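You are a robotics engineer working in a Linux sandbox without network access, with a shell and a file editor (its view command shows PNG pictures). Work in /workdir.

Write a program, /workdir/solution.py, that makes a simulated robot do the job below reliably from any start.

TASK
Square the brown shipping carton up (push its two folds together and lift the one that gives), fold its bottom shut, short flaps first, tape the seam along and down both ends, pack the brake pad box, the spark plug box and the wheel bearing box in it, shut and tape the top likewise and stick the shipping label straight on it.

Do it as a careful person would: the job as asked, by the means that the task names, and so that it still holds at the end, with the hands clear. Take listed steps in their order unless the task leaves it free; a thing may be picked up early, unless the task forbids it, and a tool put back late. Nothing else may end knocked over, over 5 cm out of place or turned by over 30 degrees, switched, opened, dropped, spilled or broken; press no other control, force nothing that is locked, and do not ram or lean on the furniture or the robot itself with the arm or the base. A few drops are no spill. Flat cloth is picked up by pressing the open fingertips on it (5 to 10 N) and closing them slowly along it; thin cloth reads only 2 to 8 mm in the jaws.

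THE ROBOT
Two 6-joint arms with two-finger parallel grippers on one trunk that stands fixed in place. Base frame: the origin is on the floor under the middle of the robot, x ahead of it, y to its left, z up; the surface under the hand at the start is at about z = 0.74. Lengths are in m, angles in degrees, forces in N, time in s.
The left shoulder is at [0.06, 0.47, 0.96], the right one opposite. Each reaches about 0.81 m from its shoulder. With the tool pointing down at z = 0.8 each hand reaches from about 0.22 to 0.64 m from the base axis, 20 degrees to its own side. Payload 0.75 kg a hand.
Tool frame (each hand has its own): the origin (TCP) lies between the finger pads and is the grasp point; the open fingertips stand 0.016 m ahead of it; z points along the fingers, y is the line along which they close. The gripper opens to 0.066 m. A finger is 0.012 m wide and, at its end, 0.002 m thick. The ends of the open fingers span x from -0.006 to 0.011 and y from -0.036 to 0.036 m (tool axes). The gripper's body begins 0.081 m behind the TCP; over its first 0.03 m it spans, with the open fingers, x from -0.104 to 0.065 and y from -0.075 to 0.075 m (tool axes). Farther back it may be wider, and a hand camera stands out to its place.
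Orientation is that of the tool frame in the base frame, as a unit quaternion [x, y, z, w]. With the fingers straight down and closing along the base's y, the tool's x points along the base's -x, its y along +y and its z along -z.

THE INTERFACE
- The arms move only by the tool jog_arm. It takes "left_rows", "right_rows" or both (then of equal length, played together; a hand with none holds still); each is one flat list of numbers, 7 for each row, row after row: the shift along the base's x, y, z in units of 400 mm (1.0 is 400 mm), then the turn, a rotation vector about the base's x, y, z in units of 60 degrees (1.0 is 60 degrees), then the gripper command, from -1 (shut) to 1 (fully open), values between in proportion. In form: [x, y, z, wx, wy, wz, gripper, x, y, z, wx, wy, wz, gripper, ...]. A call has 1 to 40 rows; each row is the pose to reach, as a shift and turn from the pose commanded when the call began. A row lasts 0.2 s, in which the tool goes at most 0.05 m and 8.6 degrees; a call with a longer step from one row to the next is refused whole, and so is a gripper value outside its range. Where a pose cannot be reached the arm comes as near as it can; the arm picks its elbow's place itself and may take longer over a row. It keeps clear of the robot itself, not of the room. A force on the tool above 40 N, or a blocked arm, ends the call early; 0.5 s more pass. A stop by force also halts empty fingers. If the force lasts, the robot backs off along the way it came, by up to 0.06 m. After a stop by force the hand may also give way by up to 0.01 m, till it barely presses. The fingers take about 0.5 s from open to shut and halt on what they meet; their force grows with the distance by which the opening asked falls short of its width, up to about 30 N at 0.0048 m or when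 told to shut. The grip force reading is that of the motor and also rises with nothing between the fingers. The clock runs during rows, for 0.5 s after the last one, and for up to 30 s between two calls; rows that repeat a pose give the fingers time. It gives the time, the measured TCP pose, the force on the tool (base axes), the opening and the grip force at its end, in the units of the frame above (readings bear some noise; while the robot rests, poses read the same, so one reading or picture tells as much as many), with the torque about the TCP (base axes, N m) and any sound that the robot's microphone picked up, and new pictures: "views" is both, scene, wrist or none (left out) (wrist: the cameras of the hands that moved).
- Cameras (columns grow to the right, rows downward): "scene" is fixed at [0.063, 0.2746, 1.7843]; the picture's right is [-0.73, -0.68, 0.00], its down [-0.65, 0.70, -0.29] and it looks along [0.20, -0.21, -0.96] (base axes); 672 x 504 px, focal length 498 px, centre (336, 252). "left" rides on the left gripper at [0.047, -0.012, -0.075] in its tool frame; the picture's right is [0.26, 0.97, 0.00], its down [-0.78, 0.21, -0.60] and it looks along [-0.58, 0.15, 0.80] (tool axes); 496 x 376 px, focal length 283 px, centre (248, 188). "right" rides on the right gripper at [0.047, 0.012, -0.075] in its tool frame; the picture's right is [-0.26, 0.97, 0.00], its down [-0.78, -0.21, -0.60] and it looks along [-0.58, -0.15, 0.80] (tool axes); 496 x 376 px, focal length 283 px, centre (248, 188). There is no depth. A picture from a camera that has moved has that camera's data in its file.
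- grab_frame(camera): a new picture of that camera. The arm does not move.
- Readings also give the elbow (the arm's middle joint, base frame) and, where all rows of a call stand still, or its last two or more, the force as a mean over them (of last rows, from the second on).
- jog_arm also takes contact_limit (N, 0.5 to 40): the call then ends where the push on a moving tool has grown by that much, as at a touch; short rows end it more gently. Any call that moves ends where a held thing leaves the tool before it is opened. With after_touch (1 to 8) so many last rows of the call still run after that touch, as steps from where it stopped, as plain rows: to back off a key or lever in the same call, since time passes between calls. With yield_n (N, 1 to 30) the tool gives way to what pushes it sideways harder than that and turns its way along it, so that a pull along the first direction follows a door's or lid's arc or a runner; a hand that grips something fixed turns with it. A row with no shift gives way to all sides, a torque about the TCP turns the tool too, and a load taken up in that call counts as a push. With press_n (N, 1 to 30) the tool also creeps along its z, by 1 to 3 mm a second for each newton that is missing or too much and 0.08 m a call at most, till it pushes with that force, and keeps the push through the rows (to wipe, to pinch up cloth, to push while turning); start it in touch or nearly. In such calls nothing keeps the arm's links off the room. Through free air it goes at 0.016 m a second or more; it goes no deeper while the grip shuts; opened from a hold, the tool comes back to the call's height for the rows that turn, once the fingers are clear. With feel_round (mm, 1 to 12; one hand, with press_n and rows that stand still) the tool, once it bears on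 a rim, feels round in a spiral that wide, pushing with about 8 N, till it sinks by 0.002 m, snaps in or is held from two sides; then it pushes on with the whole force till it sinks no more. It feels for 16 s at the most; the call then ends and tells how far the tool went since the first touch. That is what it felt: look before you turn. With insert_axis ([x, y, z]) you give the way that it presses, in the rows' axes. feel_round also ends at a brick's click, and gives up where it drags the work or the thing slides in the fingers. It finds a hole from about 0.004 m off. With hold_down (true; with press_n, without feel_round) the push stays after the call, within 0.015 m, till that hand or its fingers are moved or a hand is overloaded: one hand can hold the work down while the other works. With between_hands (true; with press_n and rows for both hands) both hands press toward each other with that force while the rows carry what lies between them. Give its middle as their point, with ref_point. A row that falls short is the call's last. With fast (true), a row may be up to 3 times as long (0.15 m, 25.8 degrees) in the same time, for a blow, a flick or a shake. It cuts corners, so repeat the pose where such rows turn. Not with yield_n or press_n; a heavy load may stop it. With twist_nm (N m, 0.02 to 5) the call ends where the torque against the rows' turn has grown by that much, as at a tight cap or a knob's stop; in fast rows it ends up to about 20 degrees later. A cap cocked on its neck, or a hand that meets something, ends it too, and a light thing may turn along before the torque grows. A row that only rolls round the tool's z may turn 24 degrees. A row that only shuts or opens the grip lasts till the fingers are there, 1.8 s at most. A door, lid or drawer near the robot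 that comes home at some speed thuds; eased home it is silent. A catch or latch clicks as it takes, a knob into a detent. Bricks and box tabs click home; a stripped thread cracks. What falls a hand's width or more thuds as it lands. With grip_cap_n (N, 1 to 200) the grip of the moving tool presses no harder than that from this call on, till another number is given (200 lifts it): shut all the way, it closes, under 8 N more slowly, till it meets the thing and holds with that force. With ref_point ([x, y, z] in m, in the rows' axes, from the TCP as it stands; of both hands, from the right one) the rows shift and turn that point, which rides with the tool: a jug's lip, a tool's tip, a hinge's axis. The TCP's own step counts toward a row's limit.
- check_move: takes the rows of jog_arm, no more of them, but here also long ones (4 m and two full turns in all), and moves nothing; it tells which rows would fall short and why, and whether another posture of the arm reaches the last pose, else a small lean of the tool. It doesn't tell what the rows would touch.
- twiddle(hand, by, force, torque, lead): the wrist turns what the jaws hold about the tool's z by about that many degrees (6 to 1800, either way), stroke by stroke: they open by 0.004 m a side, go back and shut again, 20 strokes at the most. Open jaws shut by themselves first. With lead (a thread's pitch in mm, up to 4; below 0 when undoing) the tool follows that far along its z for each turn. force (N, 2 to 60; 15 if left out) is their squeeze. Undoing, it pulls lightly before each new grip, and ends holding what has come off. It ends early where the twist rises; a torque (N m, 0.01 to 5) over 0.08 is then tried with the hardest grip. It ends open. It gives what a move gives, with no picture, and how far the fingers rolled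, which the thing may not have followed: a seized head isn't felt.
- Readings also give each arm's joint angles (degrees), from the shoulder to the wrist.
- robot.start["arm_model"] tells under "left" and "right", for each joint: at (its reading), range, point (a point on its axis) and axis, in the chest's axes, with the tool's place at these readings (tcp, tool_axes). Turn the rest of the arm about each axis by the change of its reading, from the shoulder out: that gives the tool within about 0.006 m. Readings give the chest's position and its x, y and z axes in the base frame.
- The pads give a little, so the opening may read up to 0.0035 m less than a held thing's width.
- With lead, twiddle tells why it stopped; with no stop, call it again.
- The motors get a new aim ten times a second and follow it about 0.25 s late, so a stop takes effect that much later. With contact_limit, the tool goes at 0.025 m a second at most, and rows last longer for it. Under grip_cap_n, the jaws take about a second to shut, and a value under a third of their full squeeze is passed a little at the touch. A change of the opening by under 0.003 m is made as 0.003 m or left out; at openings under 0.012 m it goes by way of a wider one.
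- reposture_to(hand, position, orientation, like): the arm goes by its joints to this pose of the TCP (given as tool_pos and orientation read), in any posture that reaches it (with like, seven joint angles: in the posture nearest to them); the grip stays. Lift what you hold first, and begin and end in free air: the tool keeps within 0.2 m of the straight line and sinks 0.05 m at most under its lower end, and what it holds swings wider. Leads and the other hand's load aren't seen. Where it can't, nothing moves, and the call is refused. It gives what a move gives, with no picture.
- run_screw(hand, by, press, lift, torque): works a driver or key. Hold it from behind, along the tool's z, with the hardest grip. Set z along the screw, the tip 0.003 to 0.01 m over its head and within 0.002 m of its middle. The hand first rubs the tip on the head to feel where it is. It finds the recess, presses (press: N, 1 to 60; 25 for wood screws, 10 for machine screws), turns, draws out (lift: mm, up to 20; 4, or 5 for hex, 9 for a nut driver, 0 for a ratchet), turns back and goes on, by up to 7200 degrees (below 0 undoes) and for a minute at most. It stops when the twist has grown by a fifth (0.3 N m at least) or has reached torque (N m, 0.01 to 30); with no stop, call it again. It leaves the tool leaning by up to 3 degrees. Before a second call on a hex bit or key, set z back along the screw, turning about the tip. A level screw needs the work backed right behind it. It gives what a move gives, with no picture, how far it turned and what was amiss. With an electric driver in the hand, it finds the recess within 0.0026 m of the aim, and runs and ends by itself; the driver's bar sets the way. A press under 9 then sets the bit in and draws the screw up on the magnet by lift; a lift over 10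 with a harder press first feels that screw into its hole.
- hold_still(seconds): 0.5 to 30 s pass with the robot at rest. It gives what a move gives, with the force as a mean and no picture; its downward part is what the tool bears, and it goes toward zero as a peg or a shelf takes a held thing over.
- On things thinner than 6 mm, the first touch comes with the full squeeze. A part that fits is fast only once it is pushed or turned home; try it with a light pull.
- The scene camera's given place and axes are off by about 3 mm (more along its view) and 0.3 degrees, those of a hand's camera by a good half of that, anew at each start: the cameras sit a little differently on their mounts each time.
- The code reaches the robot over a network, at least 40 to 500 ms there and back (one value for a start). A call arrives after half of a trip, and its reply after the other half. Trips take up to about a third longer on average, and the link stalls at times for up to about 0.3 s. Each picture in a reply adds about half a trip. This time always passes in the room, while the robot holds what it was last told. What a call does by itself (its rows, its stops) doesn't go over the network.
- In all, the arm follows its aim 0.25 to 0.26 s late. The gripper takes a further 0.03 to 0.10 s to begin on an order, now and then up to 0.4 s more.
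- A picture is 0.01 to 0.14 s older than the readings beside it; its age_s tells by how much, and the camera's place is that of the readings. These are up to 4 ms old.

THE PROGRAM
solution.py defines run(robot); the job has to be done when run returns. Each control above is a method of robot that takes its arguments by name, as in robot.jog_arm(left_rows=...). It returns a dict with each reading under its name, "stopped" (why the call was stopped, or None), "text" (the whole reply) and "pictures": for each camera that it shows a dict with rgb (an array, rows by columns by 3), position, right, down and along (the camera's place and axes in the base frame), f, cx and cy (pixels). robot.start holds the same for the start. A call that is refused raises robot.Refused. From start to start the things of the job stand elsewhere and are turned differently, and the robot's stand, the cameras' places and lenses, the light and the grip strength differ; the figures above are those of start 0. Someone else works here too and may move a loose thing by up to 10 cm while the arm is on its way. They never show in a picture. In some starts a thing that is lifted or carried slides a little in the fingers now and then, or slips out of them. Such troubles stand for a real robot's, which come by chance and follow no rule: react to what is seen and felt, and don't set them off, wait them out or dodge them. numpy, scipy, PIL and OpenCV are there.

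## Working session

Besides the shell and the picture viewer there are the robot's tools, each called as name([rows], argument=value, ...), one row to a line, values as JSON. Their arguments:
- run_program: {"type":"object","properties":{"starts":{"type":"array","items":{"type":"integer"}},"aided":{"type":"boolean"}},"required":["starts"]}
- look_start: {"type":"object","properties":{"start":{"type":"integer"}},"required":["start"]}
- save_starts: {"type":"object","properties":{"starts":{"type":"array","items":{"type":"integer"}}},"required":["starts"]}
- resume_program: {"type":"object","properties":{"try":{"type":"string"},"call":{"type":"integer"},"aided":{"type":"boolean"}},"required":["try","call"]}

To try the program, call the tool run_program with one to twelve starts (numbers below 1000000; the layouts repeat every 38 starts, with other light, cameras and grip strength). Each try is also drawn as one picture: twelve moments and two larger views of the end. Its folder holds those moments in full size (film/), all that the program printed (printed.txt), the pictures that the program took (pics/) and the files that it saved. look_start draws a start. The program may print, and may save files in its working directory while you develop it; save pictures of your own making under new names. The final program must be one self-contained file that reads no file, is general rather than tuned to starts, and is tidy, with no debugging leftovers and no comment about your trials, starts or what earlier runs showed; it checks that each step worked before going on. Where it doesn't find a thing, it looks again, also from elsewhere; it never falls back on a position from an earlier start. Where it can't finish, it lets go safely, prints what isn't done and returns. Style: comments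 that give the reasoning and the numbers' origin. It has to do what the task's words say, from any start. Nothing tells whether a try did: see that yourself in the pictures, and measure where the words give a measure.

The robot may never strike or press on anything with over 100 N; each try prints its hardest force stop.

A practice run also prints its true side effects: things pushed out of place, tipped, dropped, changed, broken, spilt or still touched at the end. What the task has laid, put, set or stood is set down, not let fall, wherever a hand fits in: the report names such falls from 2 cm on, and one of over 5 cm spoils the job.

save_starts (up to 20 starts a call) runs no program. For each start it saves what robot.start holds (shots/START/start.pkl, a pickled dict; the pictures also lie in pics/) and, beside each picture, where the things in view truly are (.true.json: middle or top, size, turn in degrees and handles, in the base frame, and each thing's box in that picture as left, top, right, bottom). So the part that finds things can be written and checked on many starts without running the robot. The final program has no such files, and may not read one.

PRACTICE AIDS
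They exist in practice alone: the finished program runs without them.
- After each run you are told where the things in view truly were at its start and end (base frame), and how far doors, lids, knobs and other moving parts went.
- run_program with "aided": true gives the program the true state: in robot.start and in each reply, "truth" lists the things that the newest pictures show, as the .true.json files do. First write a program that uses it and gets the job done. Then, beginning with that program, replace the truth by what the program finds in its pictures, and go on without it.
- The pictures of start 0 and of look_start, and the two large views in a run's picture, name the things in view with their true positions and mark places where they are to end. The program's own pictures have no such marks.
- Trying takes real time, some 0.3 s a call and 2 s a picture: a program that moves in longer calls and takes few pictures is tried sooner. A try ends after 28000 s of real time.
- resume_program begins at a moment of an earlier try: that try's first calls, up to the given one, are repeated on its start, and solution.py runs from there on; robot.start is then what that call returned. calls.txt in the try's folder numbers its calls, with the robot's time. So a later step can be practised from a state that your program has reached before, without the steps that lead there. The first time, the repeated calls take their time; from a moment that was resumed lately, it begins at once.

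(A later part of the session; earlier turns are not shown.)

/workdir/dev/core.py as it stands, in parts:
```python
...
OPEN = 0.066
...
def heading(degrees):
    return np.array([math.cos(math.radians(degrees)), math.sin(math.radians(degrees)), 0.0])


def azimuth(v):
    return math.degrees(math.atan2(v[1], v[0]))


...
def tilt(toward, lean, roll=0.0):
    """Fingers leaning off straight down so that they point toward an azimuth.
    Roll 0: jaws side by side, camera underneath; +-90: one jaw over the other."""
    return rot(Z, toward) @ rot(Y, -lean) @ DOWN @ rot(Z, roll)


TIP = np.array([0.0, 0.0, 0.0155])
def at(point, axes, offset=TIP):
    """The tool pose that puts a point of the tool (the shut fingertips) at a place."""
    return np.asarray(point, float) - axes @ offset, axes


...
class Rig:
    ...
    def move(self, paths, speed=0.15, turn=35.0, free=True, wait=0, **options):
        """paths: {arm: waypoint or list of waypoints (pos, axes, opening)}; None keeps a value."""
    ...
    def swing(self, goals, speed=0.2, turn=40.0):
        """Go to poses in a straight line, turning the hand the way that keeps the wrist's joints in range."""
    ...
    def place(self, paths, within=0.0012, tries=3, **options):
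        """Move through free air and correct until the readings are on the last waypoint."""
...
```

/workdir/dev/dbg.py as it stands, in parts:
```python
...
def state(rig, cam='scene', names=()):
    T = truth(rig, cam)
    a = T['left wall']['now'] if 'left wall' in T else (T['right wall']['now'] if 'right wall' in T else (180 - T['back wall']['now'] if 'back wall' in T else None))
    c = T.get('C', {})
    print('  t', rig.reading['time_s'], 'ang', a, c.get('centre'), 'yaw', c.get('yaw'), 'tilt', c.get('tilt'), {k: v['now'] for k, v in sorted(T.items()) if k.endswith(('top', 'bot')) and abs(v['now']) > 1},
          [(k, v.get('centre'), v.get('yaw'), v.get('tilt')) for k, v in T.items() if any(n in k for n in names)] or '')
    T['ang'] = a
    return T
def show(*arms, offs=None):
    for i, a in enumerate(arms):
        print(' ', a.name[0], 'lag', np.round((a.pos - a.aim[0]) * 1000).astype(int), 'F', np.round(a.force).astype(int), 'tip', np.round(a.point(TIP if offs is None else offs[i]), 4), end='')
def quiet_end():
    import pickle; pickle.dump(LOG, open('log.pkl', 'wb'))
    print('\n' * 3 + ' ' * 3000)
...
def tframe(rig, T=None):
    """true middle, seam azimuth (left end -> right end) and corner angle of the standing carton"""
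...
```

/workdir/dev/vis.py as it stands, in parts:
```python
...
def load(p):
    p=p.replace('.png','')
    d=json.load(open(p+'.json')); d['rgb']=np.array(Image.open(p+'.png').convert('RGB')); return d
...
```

```bash
cd /workdir; cat dev/core.py; cat dev/dbg.py
```

```text
import math

import cv2
import numpy as np
from scipy import ndimage, optimize
from scipy.spatial.transform import Rotation

LOG, CLIPS = [], []  # DEBUG
X, Y, Z = np.eye(3)
TABLE = 0.74
OPEN = 0.066


# ---------------------------------------------------------------- geometry

def unit(v):
    v = np.asarray(v, float)
    return v / np.linalg.norm(v)


def rot(axis, degrees):
    return Rotation.from_rotvec(unit(axis) * math.radians(degrees)).as_matrix()


def heading(degrees):
    return np.array([math.cos(math.radians(degrees)), math.sin(math.radians(degrees)), 0.0])


def azimuth(v):
    return math.degrees(math.atan2(v[1], v[0]))


def wrap(degrees, period=360.0):
    return (degrees + period / 2) % period - period / 2


def turn_between(a, b):
    """Rotation vector in degrees that takes orientation a to b."""
    return np.degrees(Rotation.from_matrix(b @ a.T).as_rotvec())


DOWN = np.diag([-1.0, 1.0, -1.0])


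def tilt(toward, lean, roll=0.0):
    """Fingers leaning off straight down so that they point toward an azimuth.
    Roll 0: jaws side by side, camera underneath; +-90: one jaw over the other."""
    return rot(Z, toward) @ rot(Y, -lean) @ DOWN @ rot(Z, roll)


TIP = np.array([0.0, 0.0, 0.0155])


def at(point, axes, offset=TIP):
    """The tool pose that puts a point of the tool (the shut fingertips) at a place."""
    return np.asarray(point, float) - axes @ offset, axes


# ---------------------------------------------------------------- the arms

UPPER, FORE, HAND, ELBOW_OFFSET = 0.3059, 0.300, 0.1998, 11.31
JOINT_RANGE = np.array([[-175, 175], [-104, 70], [2, 178], [-175, 175], [-105, 126], [-175, 175]])
FRICTION = np.array([0.27, 0.50, 0.42, 0.11, 0.11, 0.28])
SOFTNESS = np.array([0.82, 0.30, 0.30, 0.75, 0.30, 2.0])
SLACK = np.zeros(3)


class Arm:
    def __init__(self, name, reading):
        self.name = name
        self.side = 1 if name == 'left' else -1
        self.shoulder = np.array([0.06, 0.47 * self.side, 0.96])
        self.read(reading)
        self.grip = self.width
        self.slack = np.zeros(6)
        self.push = np.zeros(3)
        self.command = (self.forward(self.joints + self.sag(self.joints))[0], DOWN)
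        self.aim = (self.pos, self.axes)
        if reading['time_s'] > 0: self.command = self.forward(self.joints + self.sag(self.joints)); self.grip = 0 if self.squeeze > 8 else self.width  # DEBUG

    def read(self, reading):
        self.pos = np.array(reading[self.name + '_tool_pos'], float)
        self.axes = Rotation.from_quat(reading[self.name + '_orientation']).as_matrix()
        self.force = np.array(reading[self.name + '_wrist_force'], float)
        self.width = reading[self.name + '_width']
        self.squeeze = reading[self.name + '_grasp_force']
        q = np.delete(reading[self.name + '_joint angles'], 2).astype(float)
        q[[0, 3, 5]] *= -self.side
        self.joints = self.inverse(self.pos, self.axes, q)

    def point(self, offset=TIP):
        return self.pos + self.axes @ offset

    def forward(self, q):
        waist = rot(Z, q[0])
        fore = waist @ rot(Y, q[1] + q[2])
        axes = fore @ rot(Z, q[3]) @ rot(Y, q[4]) @ rot(Z, q[5])
        elbow = self.shoulder + UPPER * (waist @ rot(Y, q[1] + ELBOW_OFFSET))[:, 2]
        return elbow + FORE * fore[:, 2] + HAND * axes[:, 2], axes

    def inverse(self, pos, axes, near=None):
        w = pos - HAND * axes[:, 2] - self.shoulder
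        d = min(np.linalg.norm(w), UPPER + FORE - 1e-6)
        waist = azimuth(w)
        pitch = math.degrees(math.atan2(math.hypot(w[0], w[1]), w[2]))
        upper = pitch - math.degrees(math.acos((UPPER ** 2 + d * d - FORE ** 2) / (2 * UPPER * d)))
        fore = pitch + math.degrees(math.acos((FORE ** 2 + d * d - UPPER ** 2) / (2 * FORE * d)))
        m = (rot(Z, waist) @ rot(Y, fore)).T @ axes
        wrist = np.degrees([math.atan2(m[1, 2], m[0, 2]), math.acos(np.clip(m[2, 2], -1, 1)),
                            math.atan2(m[2, 1], -m[2, 0])])
        if near is not None:
            both = [near[3:] + wrap(c - near[3:]) for c in (wrist, wrist * [1, -1, 1] + [180, 0, 180])]
            wrist = min(both, key=lambda c: np.abs(c - near[3:]).sum())
        return np.r_[waist, upper - ELBOW_OFFSET, fore - upper + ELBOW_OFFSET, wrist]

    def sag(self, q):
        """Degrees to add to each joint to make up for the arm's weight."""
        upper, fore, roll, bend = np.radians([q[1] + ELBOW_OFFSET, q[1] + q[2], q[3], q[4]])
        elbow, wrist = UPPER * math.sin(upper), FORE * math.sin(fore)
        hand = HAND * (math.sin(fore) * math.cos(bend) + math.cos(fore) * math.cos(roll) * math.sin(bend))
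        return np.array([0, -2.9 * elbow - 1.8 * wrist - 1.3 * hand, -1.8 * wrist - 1.0 * hand,
                         2.5 * HAND * math.sin(fore) * math.sin(roll) * math.sin(bend),
                         -1.6 * HAND * (math.cos(fore) * math.sin(bend) + math.sin(fore) * math.cos(roll) * math.cos(bend)), 0])

    def strain(self, q, push):
        """Degrees to add to each joint so that the tool pushes with this force."""
        if not push.any():
            return np.zeros(6)
        here = self.forward(q)[0]
        levers = np.array([self.forward(q + 0.01 * e)[0] - here for e in np.eye(6)]) / math.radians(0.01)
        return SOFTNESS * (levers @ push)

    def lead(self, path):
        """The commands under which the tool follows these poses."""
        before = self.inverse(*self.aim, self.joints)
        slack, out = self.slack, []
        for pos, axes, grip, push in path:
            q = np.clip(self.inverse(pos, axes, before), JOINT_RANGE[:, 0] + 4, JOINT_RANGE[:, 1] - 4)
            if np.abs(q - self.inverse(pos, axes, before)).max() > 1: CLIPS.append((self.name, np.round(self.inverse(pos, axes, before))))  # DEBUG
            slack = np.clip(slack + 15 * (q - before), -FRICTION, FRICTION)
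            before = q
            out.append((*self.forward(q + self.sag(q) + slack + self.strain(q, push)), grip, push, slack, (pos, axes)))
        return out

    def learn(self):
        """After a move through free air: whatever is left between aim and reading is an
        error in the estimate of the command."""
        q = self.joints
        model = self.forward(q + self.sag(q) + self.slack + self.strain(q, self.push))
        self.command = model
        self.aim = (self.pos, self.axes)

    def rebase(self):
        """After a stop the robot takes the measured pose as its command."""
        self.command = self.aim = (self.pos, self.axes)
        self.push = np.zeros(3)
        self.slack = np.clip(-self.sag(self.joints), -FRICTION, FRICTION)


class Rig:
    def __init__(self, robot):
        self.robot = robot
        self.reading = robot.start
        self.left, self.right = Arm('left', robot.start), Arm('right', robot.start)
        self.arms = (self.left, self.right)

    def move(self, paths, speed=0.15, turn=35.0, free=True, wait=0, **options):
        """paths: {arm: waypoint or list of waypoints (pos, axes, opening)}; None keeps a value."""
        paths = {a: [w] if isinstance(w, tuple) else list(w) for a, w in paths.items()}
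        dense = {a: [] for a in paths}
        now = {a: (*a.aim, a.grip, a.push) for a in paths}
        for i in range(max(map(len, paths.values()))):
            goal = {}
            for a, w in paths.items():
                target = (tuple(w[min(i, len(w) - 1)]) + (None,) * 3)[:4]
                goal[a] = tuple(c if t is None else np.asarray(t, float)
                                for c, t in zip(now[a], target))
            turns = {a: turn_between(now[a][1], goal[a][1]) for a in paths}
            n = max(1, *(math.ceil(max(np.linalg.norm(goal[a][0] - now[a][0]) / speed,
                                       np.linalg.norm(turns[a]) / turn,
                                       np.linalg.norm(goal[a][3] - now[a][3]) / 15) / 0.2 - 1e-6) for a in paths))
            for a in paths:
                for f in np.arange(1, n + 1) / n:
                    dense[a].append((now[a][0] + f * (goal[a][0] - now[a][0]),
                                     Rotation.from_rotvec(np.radians(f * turns[a])).as_matrix() @ now[a][1],
                                     *(now[a][k] + f * (goal[a][k] - now[a][k]) for k in (2, 3))))
            now = goal
        rows = {a: a.lead(dense[a] + dense[a][-1:] * wait) for a in paths}
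        if CLIPS: print('CLIP', len(CLIPS), CLIPS[len(CLIPS) // 2]); CLIPS.clear()  # DEBUG
        done = self._play(rows, options)
        if done and free:
            for a in paths:
                a.learn()
        return done

    def _play(self, rows, options):
        # split any step that the lead has made longer than a row may be (0.05 m, 8.6 degrees)
        steps, last = {a: [] for a in rows}, {a: a.command for a in rows}
        for i in range(len(next(iter(rows.values())))):
            turns = {a: turn_between(last[a][1], rows[a][i][1]) for a in rows}
            n = max(math.ceil(max(np.linalg.norm(rows[a][i][0] - last[a][0]) / 0.049,
                                  np.linalg.norm(turns[a]) / 8.5, 0.1)) for a in rows)
            for a in rows:
                for f in np.arange(1, n + 1) / n:
                    steps[a].append((last[a][0] + f * (rows[a][i][0] - last[a][0]),
                                     Rotation.from_rotvec(np.radians(f * turns[a])).as_matrix() @ last[a][1],
                                     *rows[a][i][2:]))
                last[a] = rows[a][i][:2]
        total, first = len(next(iter(steps.values()))), 0
        while first < total:
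            end = first + 1
            while end < min(total, first + 40) and all(
                    np.linalg.norm(turn_between(a.command[1], steps[a][end][1])) < 170 for a in rows):
                end += 1
            call = {a.name + '_rows': [float(v) for pos, axes, grip, *_ in steps[a][first:end]
                                       for v in (*((pos - a.command[0]) / 0.4), *(turn_between(a.command[1], axes) / 60),
                                                 np.clip(2 * grip / OPEN - 1, -1, 1))] for a in rows}
            self.reading = self.robot.jog_arm(**call, **options)
            for a in self.arms:
                a.read(self.reading)
            for a in rows:
                pos, axes, a.grip, a.push, a.slack, a.aim = steps[a][end - 1]
                a.command = (pos, axes)
            LOG.extend((a.name, a.inverse(*a.command, a.joints) - a.sag(a.joints), a.joints, a.force, self.reading[a.name + '_moment']) for a in rows)  # DEBUG
            rem = [l for l in self.reading['text'].split('\n') if l and not l.startswith(('left_', 'right_', 'chest', 'time_s', 'left joints', 'right joints', 'stops so far'))]  # DEBUG
            if rem: print('REMARK', self.reading['time_s'], rem)  # DEBUG
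            if self.reading['stopped']:
                for a in rows:
                    a.rebase()
                return False
            if 'out of reach' in self.reading['text']:
                for a in rows:
                    a.push = np.zeros(3)
                    a.learn()
                return False
            first = end
        return True

    def swing(self, goals, speed=0.2, turn=40.0):
        """Go to poses in a straight line, turning the hand the way that keeps the wrist's joints in range."""
        paths = {}
        for a, goal in goals.items():
            start, end = a.inverse(*a.aim, a.joints), a.inverse(*goal[:2])
            paths[a] = [(a.aim[0] + f * (goal[0] - a.aim[0]), a.forward(start + f * (end - start))[1], *goal[2:])
                        for f in np.arange(1, 9) / 8]
        return self.move(paths, speed=speed, turn=turn)

    def place(self, paths, within=0.0012, tries=3, **options):
        """Move through free air and correct until the readings are on the last waypoint."""
        if not self.move(paths, **options):
            return False
        goals = {a: (w if isinstance(w, tuple) else w[-1])[:2] for a, w in paths.items()}
        for _ in range(tries):
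            off = {a: g for a, g in goals.items() if np.linalg.norm(g[0] - a.pos) > within}
            if not off or not self.move(off):
                break
        return all(np.linalg.norm(g[0] - a.pos) < within + 0.003 for a, g in goals.items())

    def look(self, camera='scene'):
        return self.robot.grab_frame(camera=camera)['pictures'][camera]

np.set_printoptions(linewidth=200, suppress=True, precision=4)
def truth(rig, cam='scene'):
    r = rig.robot.grab_frame(camera=cam)
    return {t['name'].replace('brown shipping carton', 'C').replace(' flap', '').replace('bottom', 'bot').replace('C ', ''): t for t in r.get('truth', [])}
def state(rig, cam='scene', names=()):
    T = truth(rig, cam)
    a = T['left wall']['now'] if 'left wall' in T else (T['right wall']['now'] if 'right wall' in T else (180 - T['back wall']['now'] if 'back wall' in T else None))
    c = T.get('C', {})
    print('  t', rig.reading['time_s'], 'ang', a, c.get('centre'), 'yaw', c.get('yaw'), 'tilt', c.get('tilt'), {k: v['now'] for k, v in sorted(T.items()) if k.endswith(('top', 'bot')) and abs(v['now']) > 1},
          [(k, v.get('centre'), v.get('yaw'), v.get('tilt')) for k, v in T.items() if any(n in k for n in names)] or '')
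    T['ang'] = a
    return T
def show(*arms, offs=None):
    for i, a in enumerate(arms):
        print(' ', a.name[0], 'lag', np.round((a.pos - a.aim[0]) * 1000).astype(int), 'F', np.round(a.force).astype(int), 'tip', np.round(a.point(TIP if offs is None else offs[i]), 4), end='')
def quiet_end():
    import pickle; pickle.dump(LOG, open('log.pkl', 'wb'))
    print('\n' * 3 + ' ' * 3000)
def jaw(axes, toward):
    """offset of the open fingertip that lies toward a direction"""
    return np.array([0, 0.033 * np.sign(axes[:, 1] @ toward), 0.0155])
def gunaxes(toward, psi, lean=0):
    z = -heading(toward); x = -Z; G = np.c_[x, np.cross(z, x), z]
    return rot(heading(toward + 90), lean) @ G @ rot(Z, psi)
def raw(rig, cam='scene', keys=('gun', 'tape')):
    r = rig.robot.grab_frame(camera=cam)
    for t in r.get('truth', []):
        if any(k in t['name'] for k in keys): print('   ', {k: v for k, v in t.items() if k not in ('box',)})
def tframe(rig, T=None):
    """true middle, seam azimuth (left end -> right end) and corner angle of the standing carton"""
    T = T or state(rig)
    i = T['inside']; yaw = i['yaw']; a = T['ang']
    c = np.array(i['top']); 
    if 'left wall' in T and 'right wall' in T: c[:2] = (np.array(T['left wall']['centre']) + T['right wall']['centre'])[:2] / 2
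    else: c = c + 0.085 * math.cos(math.radians(a)) * heading(yaw)
    return c * [1, 1, 0], yaw, a
```

```bash
cd /workdir; cat dev/e12.py; cat dev/e13_plough.py; cat dev/e14.py; cat dev/last.sh; cat dev/kin.py
```

```text
def run(robot):
    rig=Rig(robot); L,R=rig.arms
    cx,cy=0.408-0.01,0.105
    RL=tilt(-90,25,-90); RR=tilt(90,22,90)
    oL=jaw(RL,Y); oR=jaw(RR,-Y); yl=cy+0.12; yr=cy-0.29
    rig.move({L:at([cx,yl+0.02,0.88],RL,oL)+(OPEN,),R:at([cx,yr-0.02,0.86],RR,oR)+(OPEN,)})
    rig.move({L:at([cx,yl+0.014,0.755],RL,oL),R:at([cx,yr-0.018,0.755],RR,oR)},speed=0.1)
    rig.move({L:at([cx,yl+0.014,0.736],RL,oL),R:at([cx,yr-0.018,0.733],RR,oR)},speed=0.02,free=False)
    zl=L.point(oL)[2]; zr=R.point(oR)[2]; hl,hr=0.0025,0.009; print(zl,zr)
    for d in (0.012,0.009,0.006,0.003):
        rig.move({L:at([cx,yl+d,zl+hl],RL,oL),R:at([cx,yr-d,zr+hr],RR,oR)},speed=0.02)
    def both(a,F,shift=0,w=OPEN,lean=25):
        t=math.radians(a); A=np.array([cx,yl-shift,zl+hl]); C=np.array([cx,yl-shift-0.24-0.17*math.cos(t),zr+0.003+0.17*math.sin(t)])
        f=F*unit(A-C); RR=tilt(90,max(22,a-10),90)
        return at(A,tilt(-90,lean,-90),oL*[1,w/OPEN,1])+(w,-Y*abs(f[1])),at(C,RR,oR)+(None,f)
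    def go(seq,fn,speed=0.05,**kw):
        w=[fn(*s) for s in seq]; rig.move({L:[x[0] for x in w],R:[x[1] for x in w]},speed=speed,free=False,turn=20,**kw); show(L,R,offs=(oL,oR)); T=state(rig)
    go([(2,0),(2,14),(8,14)],both)
    go([(18,12,0.02,OPEN,30),(30,10,0.04,OPEN,40),(40,7,0.05,OPEN,48),(50,4,0.06,OPEN,56)],both)
    ell=0.147
    def tip(xe,yA,phi,a,leanL,leanR,pitch,yaw=0,F=3):
        Fr=rot(Z,yaw)@rot(Y,phi); t=math.radians(a)
        A=np.array([xe,yA,0.74])+Fr@[-ell,0,0.003]; C=A+Fr@[0,-0.24-0.17*math.cos(t),0.17*math.sin(t)]; d=unit(A-C)
        return at(A,Fr@tilt(-90,leanL,-90)@rot(Y,-pitch),oL)+(None,-F*d),at(C,Fr@tilt(90,leanR,90)@rot(Y,-pitch),oR)+(None,F*d)
    y=yl-0.06
    go([(0.545,y,8,52,60,45,0),(0.46,y,10,54,64,50,0)],tip)
    go([(0.46,y,20,55,70,55,5),(0.46,y,30,56,76,60,10)],tip)
    go([(0.46,y,40,57,82,65,15),(0.46,y,50,58,88,70,20)],tip)
    go([(0.46,y,60,59,92,72,25),(0.455,y,70,60,96,74,30)],tip)
    go([(0.445,y,80,61,100,75,35),(0.43,y,90,62,100,75,40)],tip)
    go([(0.40,y,90,70,105,65,40,-15)],tip)
    go([(0.38,0.14,90,90,115,50,40,-25)],tip)
    go([(0.38,0.12,90,105,122,42,40,-30)],tip)
    go([(0.38,0.10,90,120,130,35,40,-35)],tip)
    for a,y in ((105,0.12),(90,0.14),(75,0.15),(55,0.17),(30,0.19)):
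        go([(0.38,y,90,a,130,35,40,-35+(120-a)/3,0)],tip)
    robot.hold_still(seconds=10); state(rig)
    quiet_end()
def run(robot):
    rig=Rig(robot); L,R=rig.arms
    def go(seq,fn,speed=0.05,turn=20,**kw):
        w=[fn(*s) for s in seq]; rig.move({L:[x[0] for x in w],R:[x[1] for x in w]},speed=speed,free=False,turn=turn,**kw); show(L,R); return state(rig)
    c,yaw,a=tframe(rig); print(c,yaw,a); u=heading(yaw); H=0.9235
    def plough(ang,lean,sl,r=0.086,F=3,off=0.004):
        out=[]
        for s in (-1,1):
            t=math.radians(ang); o=s*u; n=math.sin(t)*Z+math.cos(t)*o; A=tilt(azimuth(-o),lean,90*s)
            P=c+0.12*o+H*Z+r*(math.cos(t)*Z-math.sin(t)*o)+off*n
            out.append(at(P,A,np.array([0,(0.035+0.445*sl)*np.sign(-A[:,1]@o),0.0155-sl]))+(OPEN,-F*unit(o+Z)))
        return out
    def short(ang,lean,r=0.055,F=3,off=0.004):
        out=[]
        for s in (-1,1):
            t=math.radians(ang); o=s*u; n=math.sin(t)*Z+math.cos(t)*o; A=tilt(azimuth(-o),lean,0)
            P=c+0.12*o+H*Z+r*(math.cos(t)*Z-math.sin(t)*o)+off*n
            out.append(at(P,A,TIP+[-0.006*np.clip(5*A[:,0]@n,-1,1),0,0])+(0.0,-F*n))
        return out
    w=plough(0,-12,0.01,0.086,0,0.04); rig.swing({L:w[0],R:w[1]}); w=plough(0,-12,0.01,0.086,0,0.012); rig.place({L:w[0],R:w[1]}); state(rig)
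    go([(0,-12,0.01,0.086,0),(5,-12,0.014)],plough,speed=0.02)
    go([(15,-12,0.020)],plough,speed=0.03)
    go([(25,-12,0.025)],plough,speed=0.03)
    go([(36,-12,0,0.054),(45,-5,0,0.052),(55,0,0,0.05)],plough)
    go([(55,0,0,0.05,0,0.05)],plough)
    w=short(45,30,0.055,0,0.05); rig.swing({L:(L.pos+0.04*Z-0.06*u,),R:(R.pos+0.04*Z+0.06*u,)}) if 0 else rig.move({L:(L.pos+0.04*Z-0.06*u,),R:(R.pos+0.04*Z+0.06*u,)})
    rig.swing({L:(L.pos,w[0][1],0),R:(R.pos,w[1][1],0)}); rig.place({L:w[0],R:w[1]})
    go([(45,35,0.052),(60,35,0.052),(75,35,0.052),(90,30,0.052)],short)
    go([(90,30,0.052,0),(75,35,0.052,0),(55,35,0.052,0)],short)
    go([(75,35,0.052),(90,30,0.052),(105,25,0.05),(115,22,0.05)],short)
    go([(105,25,0.05,0),(90,30,0.05,0),(60,35,0.05,0)],short)
    quiet_end()
def run(robot):
    rig=Rig(robot); L,R=rig.arms
    def go(seq,fn,speed=0.05,turn=20,**kw):
        w=[fn(*s) for s in seq]; rig.move({L:[x[0] for x in w],R:[x[1] for x in w]},speed=speed,free=False,turn=turn,**kw); return state(rig)
    c,yaw,a=tframe(rig); print(c,yaw,a); u=heading(yaw); H=0.9235
    def short(ang,lean,r=0.055,F=3,off=0.004):
        out=[]
        for s in (-1,1):
            t=math.radians(ang); o=s*u; n=math.sin(t)*Z+math.cos(t)*o; A=tilt(azimuth(-o),lean,0)
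            P=c+0.12*o+H*Z+r*(math.cos(t)*Z-math.sin(t)*o)+off*n
            out.append(at(P,A,TIP+[-0.006*np.clip(5*A[:,0]@n,-1,1),0,0])+(0.0,-F*n))
        return out
    up=[(75,25,0.05,0),(60,30,0.052,0),(45,35,0.052,0),(30,35,0.052,0)]; down=[(45,35,0.05),(60,30,0.05),(75,30,0.05),(90,25,0.05)]
    go(up[2:],short); robot.hold_still(seconds=15); state(rig)
    go(down+[(105,22,0.05),(115,20,0.05)],short); robot.hold_still(seconds=25); state(rig)
    go([(105,22,0.05,0),(90,25,0.05,0)]+up,short)
    go(down+[(105,20,0.05),(120,15,0.05),(135,10,0.05)],short); show(L,R)
    go([(150,8,0.05)],short); show(L,R)
    go([(135,10,0.05,0),(120,15,0.05,0),(105,22,0.05,0),(90,25,0.05,0)]+up,short); robot.hold_still(seconds=15); state(rig)
    quiet_end()
#!/bin/bash
# last.sh [n]: printed text of the newest run(s)
for d in $(ls -d /workdir/runs/* | tail -${1:-1}); do echo "== $d"; grep -v '^ *$' $d/printed.txt | sed 's/  */ /g' | cut -c1-${2:-260}; done
import pickle,sys
sys.path.insert(0,'/workdir/dev')
from core import *
np.set_printoptions(linewidth=200, suppress=True, precision=3)
_st=pickle.load(open('/workdir/shots/14/start.pkl','rb'))
L,R=Arm('left',_st),Arm('right',_st)
def both(a,pos,axes):
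    q=a.inverse(pos,axes); q2=q.copy(); q2[3:]=wrap(q[3:]*[1,-1,1]+[180,0,180])
    d=np.linalg.norm(pos-HAND*axes[:,2]-a.shoulder)
    return q,q2,d
```

```bash
cd /workdir; cat runs/035_start14/calls.txt | tail -8; ls runs/035_start14 runs/035_start14/pics | tail -40; python -c "
import json
d=json.load(open('shots/14/pics/000_scene.true.json'))
for t in d['things']: print(t)
"
```

```text
77 140.3 s jog_arm
78 140.4 s grab_frame
79 141.6 s jog_arm
80 141.8 s grab_frame
81 145.8 s jog_arm
82 145.9 s grab_frame
83 161.7 s hold_still
84 161.9 s grab_frame
runs/035_start14:
calls.txt
film
film.png
log.pkl
pics
printed.txt
solution.py

runs/035_start14/pics:
083_scene.json
083_scene.png
084_scene.json
084_scene.png
086_scene.json
086_scene.png
089_scene.json
089_scene.png
091_scene.json
091_scene.png
094_scene.json
094_scene.png
096_scene.json
096_scene.png
098_scene.json
098_scene.png
100_scene.json
100_scene.png
102_scene.json
102_scene.png
105_scene.json
105_scene.png
{'name': 'brown shipping carton', 'centre': [0.408, 0.105, 0.742], 'size': [0.24, 0.101, 0.004], 'yaw': -90.0, 'tilt': 0, 'foot_top_z': [0.74, 0.743]}
{'name': 'brake pad box', 'centre': [0.298, 0.289, 0.755], 'size': [0.082, 0.052, 0.03], 'yaw': -132.0, 'tilt': 0, 'foot_top_z': [0.74, 0.77], 'box': [218, 316, 261, 343]}
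{'name': 'brown shipping carton inside', 'top': [0.363, 0.105, 0.828], 'size': [0.228, 0.158], 'yaw': -90.0}
{'name': 'spark plug box', 'centre': [0.37, 0.435, 0.752], 'size': [0.088, 0.044, 0.024], 'yaw': 118.0, 'tilt': 0, 'foot_top_z': [0.74, 0.764], 'box': [143, 326, 184, 374]}
{'name': 'wheel bearing box', 'centre': [0.273, -0.29, 0.752], 'size': [0.054, 0.054, 0.024], 'yaw': -84.0, 'tilt': 0, 'foot_top_z': [0.74, 0.764], 'box': [421, 163, 454, 195]}
{'name': 'shipping label', 'centre': [0.493, 0.355, 0.815], 'size': [0.076, 0.114, 0.0], 'yaw': -90.0, 'tilt': 0, 'foot_top_z': [0.814, 0.816], 'box': [122, 245, 183, 306]}
{'name': 'brown shipping carton back bottom flap', 'centre': [0.314, -0.065, 0.752], 'handles': [[0.279, -0.104, 0.752]], 'moves': 'turns', 'axis': [0.0, -1.0, 0.0], 'pivot': [0.357, -0.065, 0.752], 'now': 0.0, 'shut_open': [90.0, 0.0], 'box': [307, 182, 406, 269]}
{'name': 'label feeder', 'centre': [0.519, 0.355, 0.777], 'size': [0.12, 0.118, 0.075], 'yaw': -90.0, 'tilt': 0, 'foot_top_z': [0.74, 0.815], 'box': [112, 231, 192, 310]}
{'name': 'brown shipping carton back wall', 'centre': [0.408, -0.065, 0.752], 'moves': 'turns', 'axis': [-1.0, 0.0, 0.0], 'pivot': [0.408, -0.185, 0.75], 'now': 178.0, 'shut_open': [90.0, 0.0], 'box': [277, 162, 382, 243]}
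{'name': 'brown shipping carton front bottom flap', 'centre': [0.314, 0.105, 0.742], 'handles': [[0.279, 0.144, 0.742]], 'moves': 'turns', 'axis': [0.0, 1.0, 0.0], 'pivot': [0.357, 0.105, 0.742], 'now': 0.0, 'shut_open': [90.0, 0.0], 'box': [253, 243, 353, 319]}
{'name': 'brown shipping carton left bottom flap', 'centre': [0.318, 0.14, 0.749], 'handles': [[0.283, 0.113, 0.75]], 'moves': 'turns', 'axis': [0.0, -1.0, 0.03], 'pivot': [0.361, 0.14, 0.749], 'now': 0.0, 'shut_open': [90.0, 0.0], 'box': [248, 242, 328, 317]}
{'name': 'brown shipping carton left wall', 'centre': [0.408, 0.14, 0.749], 'moves': 'turns', 'axis': [-1.0, 0.0, 0.0], 'pivot': [0.408, 0.055, 0.75], 'now': 2.0, 'shut_open': [90.0, 0.0], 'box': [220, 214, 304, 290]}
{'name': 'brown shipping carton back top flap', 'centre': [0.502, -0.065, 0.752], 'handles': [[0.537, -0.065, 0.752]], 'moves': 'turns', 'axis': [0.0, 1.0, 0.0], 'pivot': [0.459, -0.065, 0.752], 'now': 0.0, 'shut_open': [90.0, 0.0], 'box': [256, 132, 349, 212]}
{'name': 'brown shipping carton front top flap', 'centre': [0.502, 0.105, 0.742], 'handles': [[0.537, 0.105, 0.742]], 'moves': 'turns', 'axis': [0.0, -1.0, 0.0], 'pivot': [0.459, 0.105, 0.742], 'now': 0.0, 'shut_open': [90.0, 0.0], 'box': [199, 189, 278, 255]}
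{'name': 'brown shipping carton left top flap', 'centre': [0.498, 0.14, 0.749], 'handles': [[0.533, 0.14, 0.749]], 'moves': 'turns', 'axis': [0.0, 1.0, -0.03], 'pivot': [0.455, 0.14, 0.749], 'now': 0.0, 'shut_open': [90.0, 0.0], 'box': [200, 190, 278, 259]}
{'name': 'red tape gun', 'centre': [0.432, -0.331, 0.769], 'size': [0.307, 0.125, 0.058], 'yaw': 10.0, 'tilt': 0, 'foot_top_z': [0.74, 0.798], 'handles': [[0.343, -0.364, 0.769]], 'box': [366, 70, 463, 157]}
```

View /workdir/runs/035_start14/pics/105_scene.png

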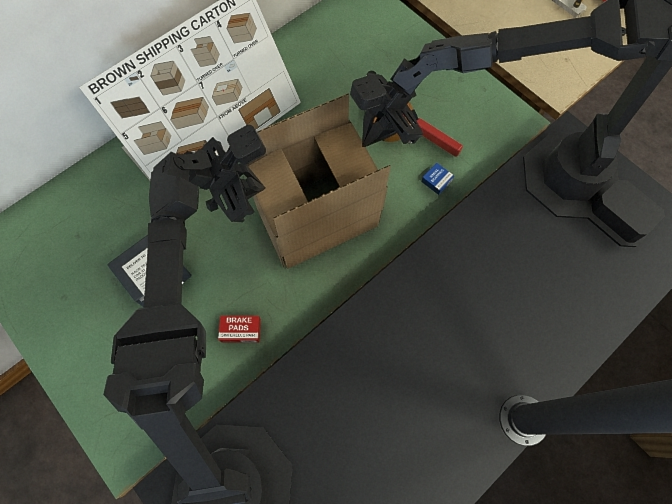

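View /workdir/start0/pics/000_scene.png

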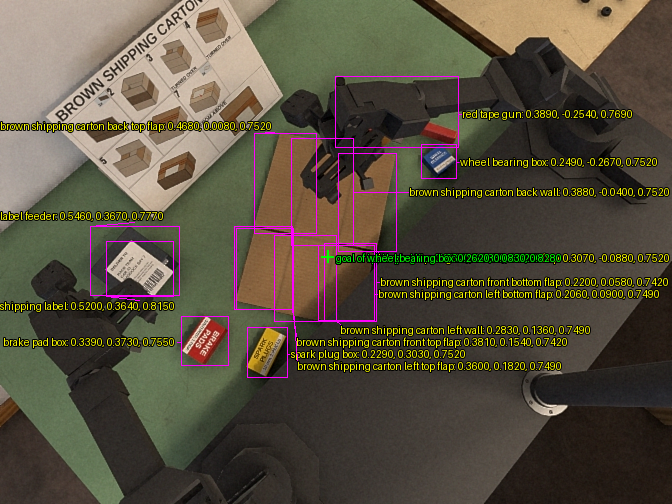

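```bash
cd /workdir
cat dev/e9.py dev/e10.py; cat > dev/e15.py <<'E'
def run(robot):
    rig=Rig(robot); L,R=rig.arms
    def go(seq,fn,speed=0.05,turn=20,**kw):
        w=[fn(*s) for s in seq]; rig.move({L:[x[0] for x in w],R:[x[1] for x in w]},speed=speed,free=False,turn=turn,**kw); show(L,R); return state(rig)
    c,yaw,a=tframe(rig); print(c,yaw,a)
    rig.move({L:(L.pos+0.07*Z+0.05*Y,),R:(R.pos+0.07*Z-0.03*Y,None,OPEN)})
    def pinch(c,yaw,z,w): return (c-0.085*heading(yaw+90)+z*Z,tilt(yaw+180,22),w)
    rig.swing({L:(np.array([0.33,0.28,1.06]),tilt(-60,35),0),R:pinch(c,yaw,1.06,OPEN)})
    rig.place({R:pinch(c,yaw,0.995,OPEN)},speed=0.08)
    rig.move({R:pinch(c,yaw,0.995,0)},wait=3); state(rig); print(R.width)
    c1=np.array([0.39,-0.04,0]); y1=-35
    for f in (0.5,1):
        rig.move({R:[pinch(c+g*(c1-c),yaw+g*(y1-yaw),0.996,0) for g in np.linspace(f-0.5,f,6)[1:]]},turn=20); state(rig)
    rig.move({R:(None,None,0.04)},wait=2); rig.move({R:(R.pos+0.06*Z,)})
    c,yaw,a=tframe(rig); print(c,yaw,a); v=heading(yaw+90); H=0.9275
    def long(ang,lean,r=0.06,F=2,off=0.004):
        out=[]
        for s in (1,-1):
            t=math.radians(ang); o=s*v; n=math.sin(t)*Z+math.cos(t)*o; A=tilt(azimuth(-o)+(40 if s>0 else 0),lean,0)
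            P=c+0.085*o+H*Z+r*(math.cos(t)*Z-math.sin(t)*o)+off*n
            out.append(at(P,A,TIP+[-0.006*np.clip(5*A[:,0]@n,-1,1),0,0])+(0.0,-F*n))
        return out
    w=long(0,45,0.14,0,0.03); rig.swing({L:w[0],R:w[1]}); w=long(0,45,0.07,0,0.015); rig.place({L:w[0],R:w[1]}); state(rig)
    go([(0,45,0.07,0),(10,45,0.07)],long,speed=0.02)
    go([(20,45,0.065),(30,45,0.06)],long,speed=0.03)
    go([(45,45,0.055),(60,45,0.055)],long)
    go([(75,45,0.055),(90,45,0.055,4)],long)
    go([(95,45,0.055,5)],long)
    go([(90,45,0.055,0),(70,45,0.055,0),(50,45,0.055,0),(30,45,0.055,0)],long)
    quiet_end()
E
cat dev/core.py dev/dbg.py dev/e15.py > solution.py
```

```text
def run(robot):
    rig=Rig(robot); L,R=rig.arms
    ROLLER=np.array([0.1415,-0.0485,0]); GRIP=np.array([-0.042,-0.017,-0.002])
    G0=rot(Z,10); c=np.array([0.432,-0.331,0.769]); p=c+G0@GRIP; A=G0@tilt(0,33)
    rig.move({R:(p+0.1*Z,A,OPEN),L:([0.40,0.20,0.86],tilt(-90,30,0),OPEN)})
    rig.place({R:(p+0.035*Z,A)},speed=0.1)
    rig.place({R:(p,A)},speed=0.05); show(R); raw(rig)
    rig.move({R:(None,None,0)},wait=5,free=False); show(R); print(R.width,R.squeeze); raw(rig)
    rig.move({R:(p+0.1*Z,A,None,3*Z)},speed=0.05,free=False); show(R); print(R.width,rig.reading['right_moment']); raw(rig)
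    def pose(P,psi):
        G=gunaxes(0,psi); return np.array(P)+G@(GRIP-ROLLER),G@tilt(0,38)
    rig.move({R:(p+0.28*Z,A)},speed=0.1,free=False); show(R); raw(rig)
    rig.swing({R:pose([0.408,-0.15,0.85],20)}); show(R); raw(rig)
    rig.place({R:pose([0.408,-0.15,0.785],20)}); show(R); raw(rig); rig.look('left')
    rig.move({R:pose([0.408,-0.15,0.764],20)+(None,-5*Z)},speed=0.03,free=False); show(R); raw(rig); rig.look('left')
    rig.move({R:pose([0.408,-0.10,0.764],20)},speed=0.03,free=False); show(R); raw(rig,keys=('gun','tape','front wall')); rig.look('left')
    rig.move({R:pose([0.408,-0.03,0.764],20)},speed=0.03,free=False); show(R); raw(rig); rig.look('left')
    for psi in (-10,-30,-40):
        rig.move({R:[pose([0.408,-0.03,0.764],q) for q in (psi+15,psi+10,psi+5,psi)]},speed=0.06,free=False); show(R); raw(rig); rig.look('left')
    quiet_end()
def run(robot):
    rig=Rig(robot); L,R=rig.arms
    ROLLER=np.array([0.1415,-0.0485,0]); GRIP=np.array([-0.042,-0.017,-0.002])
    def pose(P,psi,to):
        G=gunaxes(to,psi); return np.array(P)+G@(GRIP-ROLLER),G@tilt(0,40)
    def rep(): 
        show(R); T=truth(rig); print(np.round(rig.reading['right_moment'],2), T['red tape gun']['centre'],T['red tape gun']['tilt'], sorted(k for k in T if 'tape' in k), T.get('left wall',{}).get('centre'))
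    rig.move({L:([0.40,0.45,1.0],tilt(-90,0,0),OPEN)})
    for a,b,psi,z,to in (((0.278,-0.15),(0.278,-0.08),10,0.757,0),((0.405,0.14),(0.365,0.14),15,0.757,90),((0.455,0.14),(0.41,0.14),25,0.757,90)):
        rig.swing({R:pose([*a,0.82],psi,to)})
        rig.place({R:pose([*a,z+0.018],psi,to)})
        rig.move({R:pose([*a,z],psi,to)+(None,-12*Z)},speed=0.03,free=False,wait=5); rep()
        rig.move({R:pose([*b,z],psi,to)},speed=0.03,free=False); show(R)
        rig.move({R:pose([*b,z],psi,to)+(None,0*Z)},speed=0.03,free=False)
        rig.move({R:pose([*b,0.81],psi,to)},speed=0.05); rep()
    rig.move({R:pose([0.35,-0.1,0.85],psi,to)},speed=0.1); rep()
    quiet_end()
```

resume_program(try="035_start14", call=84, aided=true)

```text
start 14: the program ran to its end; ended at 202 s after 33 calls; force stops 0; side effects: sp carton is still touched; sp carton back bottom is still touched; sp carton front bottom is still touched; picture: runs/036_start14/film.png
truly, at the start (base frame, m): brown shipping carton middle [0.408, 0.105, 0.742], turned -90.0 degrees; brake pad box middle [0.298, 0.289, 0.755], turned -132.0 degrees; brown shipping carton inside top [0.363, 0.105, 0.828], turned -90.0 degrees; spark plug box middle [0.37, 0.435, 0.752], turned 118.0 degrees; wheel bearing box middle [0.273, -0.29, 0.752], turned -84.0 degrees; shipping label middle [0.493, 0.355, 0.815], turned -90.0 degrees; brown shipping carton back bottom flap middle [0.314, -0.065, 0.752], turned to 0.0 degrees (shut 90.0, open 0.0); label feeder middle [0.519, 0.355, 0.777], turned -90.0 degrees; brown shipping carton back wall middle [0.408, -0.065, 0.752], turned to 178.0 degrees (shut 90.0, open 0.0); brown shipping carton front bottom flap middle [0.314, 0.105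, 0.742], turned to 0.0 degrees (shut 90.0, open 0.0); brown shipping carton left bottom flap middle [0.318, 0.14, 0.749], turned to 0.0 degrees (shut 90.0, open 0.0); brown shipping carton left wall middle [0.408, 0.14, 0.749], turned to 2.0 degrees (shut 90.0, open 0.0); brown shipping carton back top flap middle [0.502, -0.065, 0.752], turned to 0.0 degrees (shut 90.0, open 0.0); brown shipping carton front top flap middle [0.502, 0.105, 0.742], turned to 0.0 degrees (shut 90.0, open 0.0); brown shipping carton left top flap middle [0.498, 0.14, 0.749], turned to 0.0 degrees (shut 90.0, open 0.0); red tape gun middle [0.432, -0.331, 0.769], turned 10.0 degrees
truly, at the end (base frame, m): brown shipping carton middle [0.37, -0.069, 0.876], turned -50.0 degrees; brake pad box middle [0.298, 0.289, 0.755], turned -132.0 degrees; brown shipping carton inside top [0.436, -0.013, 0.921], turned -50.0 degrees; wheel bearing box middle [0.273, -0.29, 0.752], turned -84.0 degrees; shipping label middle [0.493, 0.355, 0.815], turned -90.0 degrees; brown shipping carton front bottom flap middle [0.371, -0.068, 0.97], turned to 1.5 degrees (shut 90.0, open 0.0); brown shipping carton back bottom flap middle [0.498, 0.032, 0.969], turned to 14.9 degrees (shut 90.0, open 0.0); brown shipping carton left bottom flap middle [0.386, 0.045, 0.934], turned to 75.4 degrees (shut 90.0, open 0.0); brown shipping carton back wall middle [0.506, 0.039, 0.876], turned to 91.8 degrees (shut 90.0, open 0.0); brown shipping carton right bottom flap middle [0.49, -0.075, 0.926], turned to 86.9 degrees (shut 90.0, open 0.0); brown shipping carton front top flap middle [0.37, -0.069, 0.783], turned to -0.2 degrees (shut 90.0, open 0.0); brown shipping carton left wall middle [0.36, 0.078, 0.876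], turned to 88.2 degrees (shut 90.0, open 0.0); brown shipping carton left top flap middle [0.36, 0.078, 0.787], turned to -0.0 degrees (shut 90.0, open 0.0); brown shipping carton back top flap middle [0.505, 0.038, 0.783], turned to 1.5 degrees (shut 90.0, open 0.0); brown shipping carton right top flap middle [0.516, -0.109, 0.787], turned to -0.0 degrees (shut 90.0, open 0.0); leaflet middle [0.762, 0.02, 0.873], turned -90.0 degrees
truly, parts that move: brown shipping carton back bottom flap turns from 90 (shut) to 0 (open) degrees: 0 at the start, -0.9 to 16.7 on the way, 14.9 at the end; brown shipping carton back wall turns from 90 (shut) to 0 (open) degrees: 178 at the start, 90.8 to 178 on the way, 91.8 at the end; brown shipping carton front bottom flap turns from 90 (shut) to 0 (open) degrees: 0 at the start, -0.2 to 6.9 on the way, 1.5 at the end; brown shipping carton left bottom flap turns from 90 (shut) to 0 (open) degrees: 0 at the start, 0 to 141.3 on the way, 75.4 at the end; brown shipping carton left wall turns from 90 (shut) to 0 (open) degrees: 2 at the start, 2 to 89.2 on the way, 88.2 at the end; brown shipping carton back top flap turns from 90 (shut) to 0 (open) degrees: 0 at the start, 0 to 6.3 on the way, 1.5 at the end; brown shipping carton front top flap turns from 90 (shut) to 0 (open) degrees: 0 at the start, -5.3 to 1.4 on the way, -0.2 at the end; brown shipping carton left top flap turns from 90 (shut) to 0 (open) degrees: 0 at the start, 0 to 0 on the way, -0 at the end
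```

```bash
cd /workdir; dev/last.sh
```

```text
== /workdir/runs/036_start14
 t 161.9 ang 87.7 [0.311, 0.011, 0.876] yaw -105.0 tilt 90 {'left bot': 75.4, 'right bot': 88.0} 
[ 0.3945 -0.014 0. ] -105.0 87.7
 t 170.7 ang 87.7 [0.315, 0.011, 0.878] yaw -105.0 tilt 90 {'back top': 1.1, 'left bot': 75.3, 'right bot': 87.5} 
0.0024
 t 173.6 ang 87.7 [0.313, -0.054, 0.877] yaw -71.0 tilt 90 {'left bot': 75.3, 'right bot': 87.5} 
 t 176.6 ang 87.8 [0.338, -0.112, 0.878] yaw -36.0 tilt 90 {'left bot': 75.3, 'right bot': 86.0} 
 t 179.4 ang 87.8 [0.338, -0.112, 0.876] yaw -36.0 tilt 90 {'left bot': 75.3, 'right bot': 85.9} 
[ 0.391 -0.0435 0. ] -36.0 87.8
 t 187.5 ang 87.8 [0.338, -0.112, 0.876] yaw -36.0 tilt 90 {'left bot': 75.3, 'right bot': 85.9} 
 l lag [4 2 2] F [-1 5 1] tip [0.44 0.0251 0.9946] r lag [-1 -1 -2] F [-4 -7 -2] tip [ 0.3423 -0.1101 0.9909] t 189.8 ang 88.8 [0.341, -0.11, 0.876] yaw -37.0 tilt 90 {'back bot': 5.8, 'front bot': 5.0, 'left bot': 75.4, 'right bot': 85.9} 
 l lag [23 17 11] F [6 8 7] tip [0.4495 0.0231 0.9903] r lag [-5 -4 -8] F [-10 -13 1] tip [ 0.349 -0.0987 0.9688] t 191.8 ang 89.1 [0.348, -0.098, 0.876] yaw -40.0 tilt 90 {'back bot': 13.2, 'back top': 2.4, 'front bot': 6.6, 'left bot': 75.7, 'right bot': 85.
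 l lag [57 40 26] F [ 8 15 12] tip [0.4729 0.0244 0.9888] r lag [-16 -4 -17] F [-18 -18 0] tip [ 0.3538 -0.0758 0.9452] t 193.6 ang 88.4 [0.362, -0.079, 0.876] yaw -46.0 tilt 90 {'back bot': 16.7, 'back top': 6.3, 'front bot': 3.8, 'front top': -4.0, 'left bot
REMARK 195.4 ['stopped in row 4 (left hand): the arm was blocked; the commanded pose is now the measured one']
 l lag [0 0 0] F [-1 2 0] tip [0.4837 0.0236 0.9897] r lag [0 0 0] F [-2 -2 2] tip [ 0.3539 -0.0699 0.9274] t 195.4 ang 88.4 [0.365, -0.076, 0.876] yaw -49.0 tilt 90 {'back bot': 13.5, 'back top': 5.2, 'front bot': 1.5, 'front top': -2.6, 'left bot': 75.4, 'ri
REMARK 198.7 ['stopped in row 11 (left hand): the arm was blocked; the commanded pose is now the measured one']
 l lag [0 0 0] F [0 2 0] tip [0.4897 0.0272 0.9894] r lag [0 0 0] F [0 0 2] tip [ 0.3608 -0.0634 0.9271] t 198.7 ang 88.3 [0.371, -0.069, 0.876] yaw -50.0 tilt 90 {'back bot': 15.0, 'back top': 5.0, 'front bot': 1.5, 'front top': -5.3, 'left bot': 75.4, 'right
REMARK 202.1 ['stopped in row 12 (left hand): the arm was blocked; the commanded pose is now the measured one']
 l lag [0 0 0] F [2 0 2] tip [0.4897 0.0259 0.9896] r lag [0 0 0] F [-1 -1 -1] tip [ 0.3597 -0.0634 0.9276] t 202.1 ang 88.2 [0.37, -0.069, 0.876] yaw -50.0 tilt 90 {'back bot': 14.9, 'back top': 1.5, 'front bot': 1.5, 'left bot': 75.4, 'right bot': 86.9} 
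```

View /workdir/runs/036_start14/film.png

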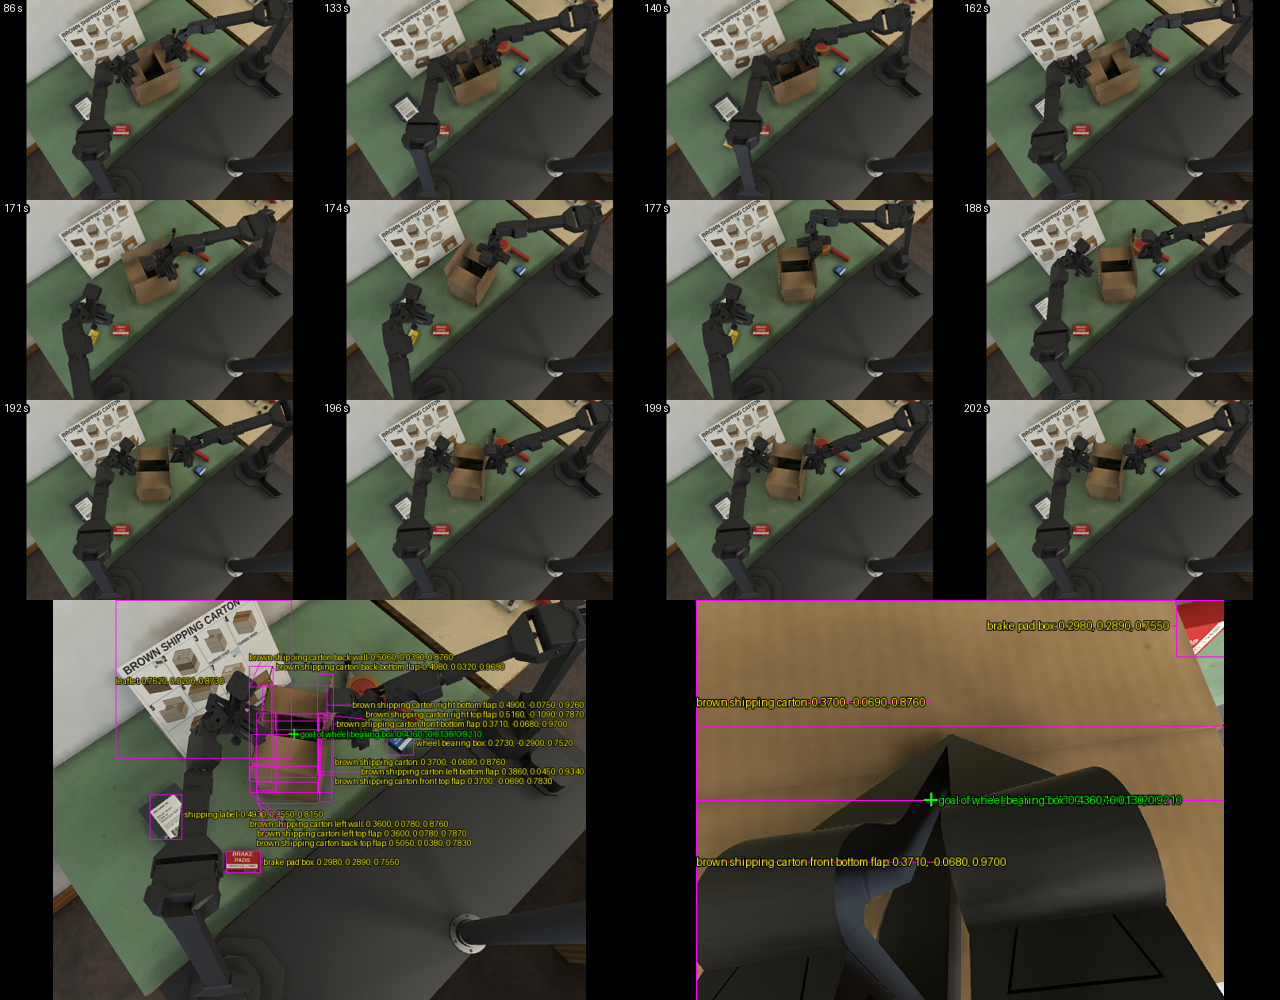

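```bash
cd /workdir; tail -34 runs/036_start14/calls.txt; ls runs/036_start14/pics | grep png
```

```text
84 161.9 s grab_frame
85 162.1 s grab_frame
86 163.5 s jog_arm
87 165.8 s jog_arm
88 167.5 s jog_arm
89 168.3 s jog_arm
90 169.2 s jog_arm
91 170.7 s jog_arm
92 170.9 s grab_frame
93 173.6 s jog_arm
94 173.8 s grab_frame
95 176.6 s jog_arm
96 176.8 s grab_frame
97 178.3 s jog_arm
98 179.4 s jog_arm
99 179.6 s grab_frame
100 183.5 s jog_arm
101 184.8 s jog_arm
102 185.7 s jog_arm
103 186.6 s jog_arm
104 187.5 s jog_arm
105 187.6 s grab_frame
106 189.8 s jog_arm
107 190.0 s grab_frame
108 191.8 s jog_arm
109 191.9 s grab_frame
110 193.6 s jog_arm
111 193.8 s grab_frame
112 195.4 s jog_arm
113 195.5 s grab_frame
114 198.7 s jog_arm
115 198.9 s grab_frame
116 202.1 s jog_arm
117 202.2 s grab_frame
108_scene.png
109_scene.png
117_scene.png
119_scene.png
121_scene.png
124_scene.png
130_scene.png
132_scene.png
134_scene.png
136_scene.png
138_scene.png
140_scene.png
142_scene.png
```

```bash
cd /workdir
cat > dev/e16.py <<'E'
def run(robot):
    rig=Rig(robot); L,R=rig.arms
    def go(seq,fn,speed=0.05,turn=20,**kw):
        w=[fn(*s) for s in seq]; rig.move({L:[x[0] for x in w],R:[x[1] for x in w]},speed=speed,free=False,turn=turn,**kw); return state(rig)
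    c,yaw,a=tframe(rig); print(c,yaw,a); u=heading(yaw); H=0.9235
    def short(ang,lean,r=0.055,F=3,off=0.004):
        out=[]
        for s in (-1,1):
            t=math.radians(ang); o=s*u; n=math.sin(t)*Z+math.cos(t)*o; A=tilt(azimuth(-o),lean,0)
            P=c+0.12*o+H*Z+r*(math.cos(t)*Z-math.sin(t)*o)+off*n
            out.append(at(P,A,TIP+[-0.006*np.clip(5*A[:,0]@n,-1,1),0,0])+(0.0,-F*n))
        return out
    up=[(105,22,0.05,0),(90,25,0.05,0),(75,25,0.05,0),(60,30,0.052,0),(45,35,0.052,0)]; down=[(60,30,0.05),(75,30,0.05),(90,25,0.05),(105,22,0.05),(125,15,0.05)]
    for n in (0,1,2,4):
        go(down,short)
        for _ in range(n): robot.hold_still(seconds=30)
        state(rig); go(up,short)
    quiet_end()
E
cat dev/core.py dev/dbg.py dev/e16.py > solution.py
```

```text
(no output)
```

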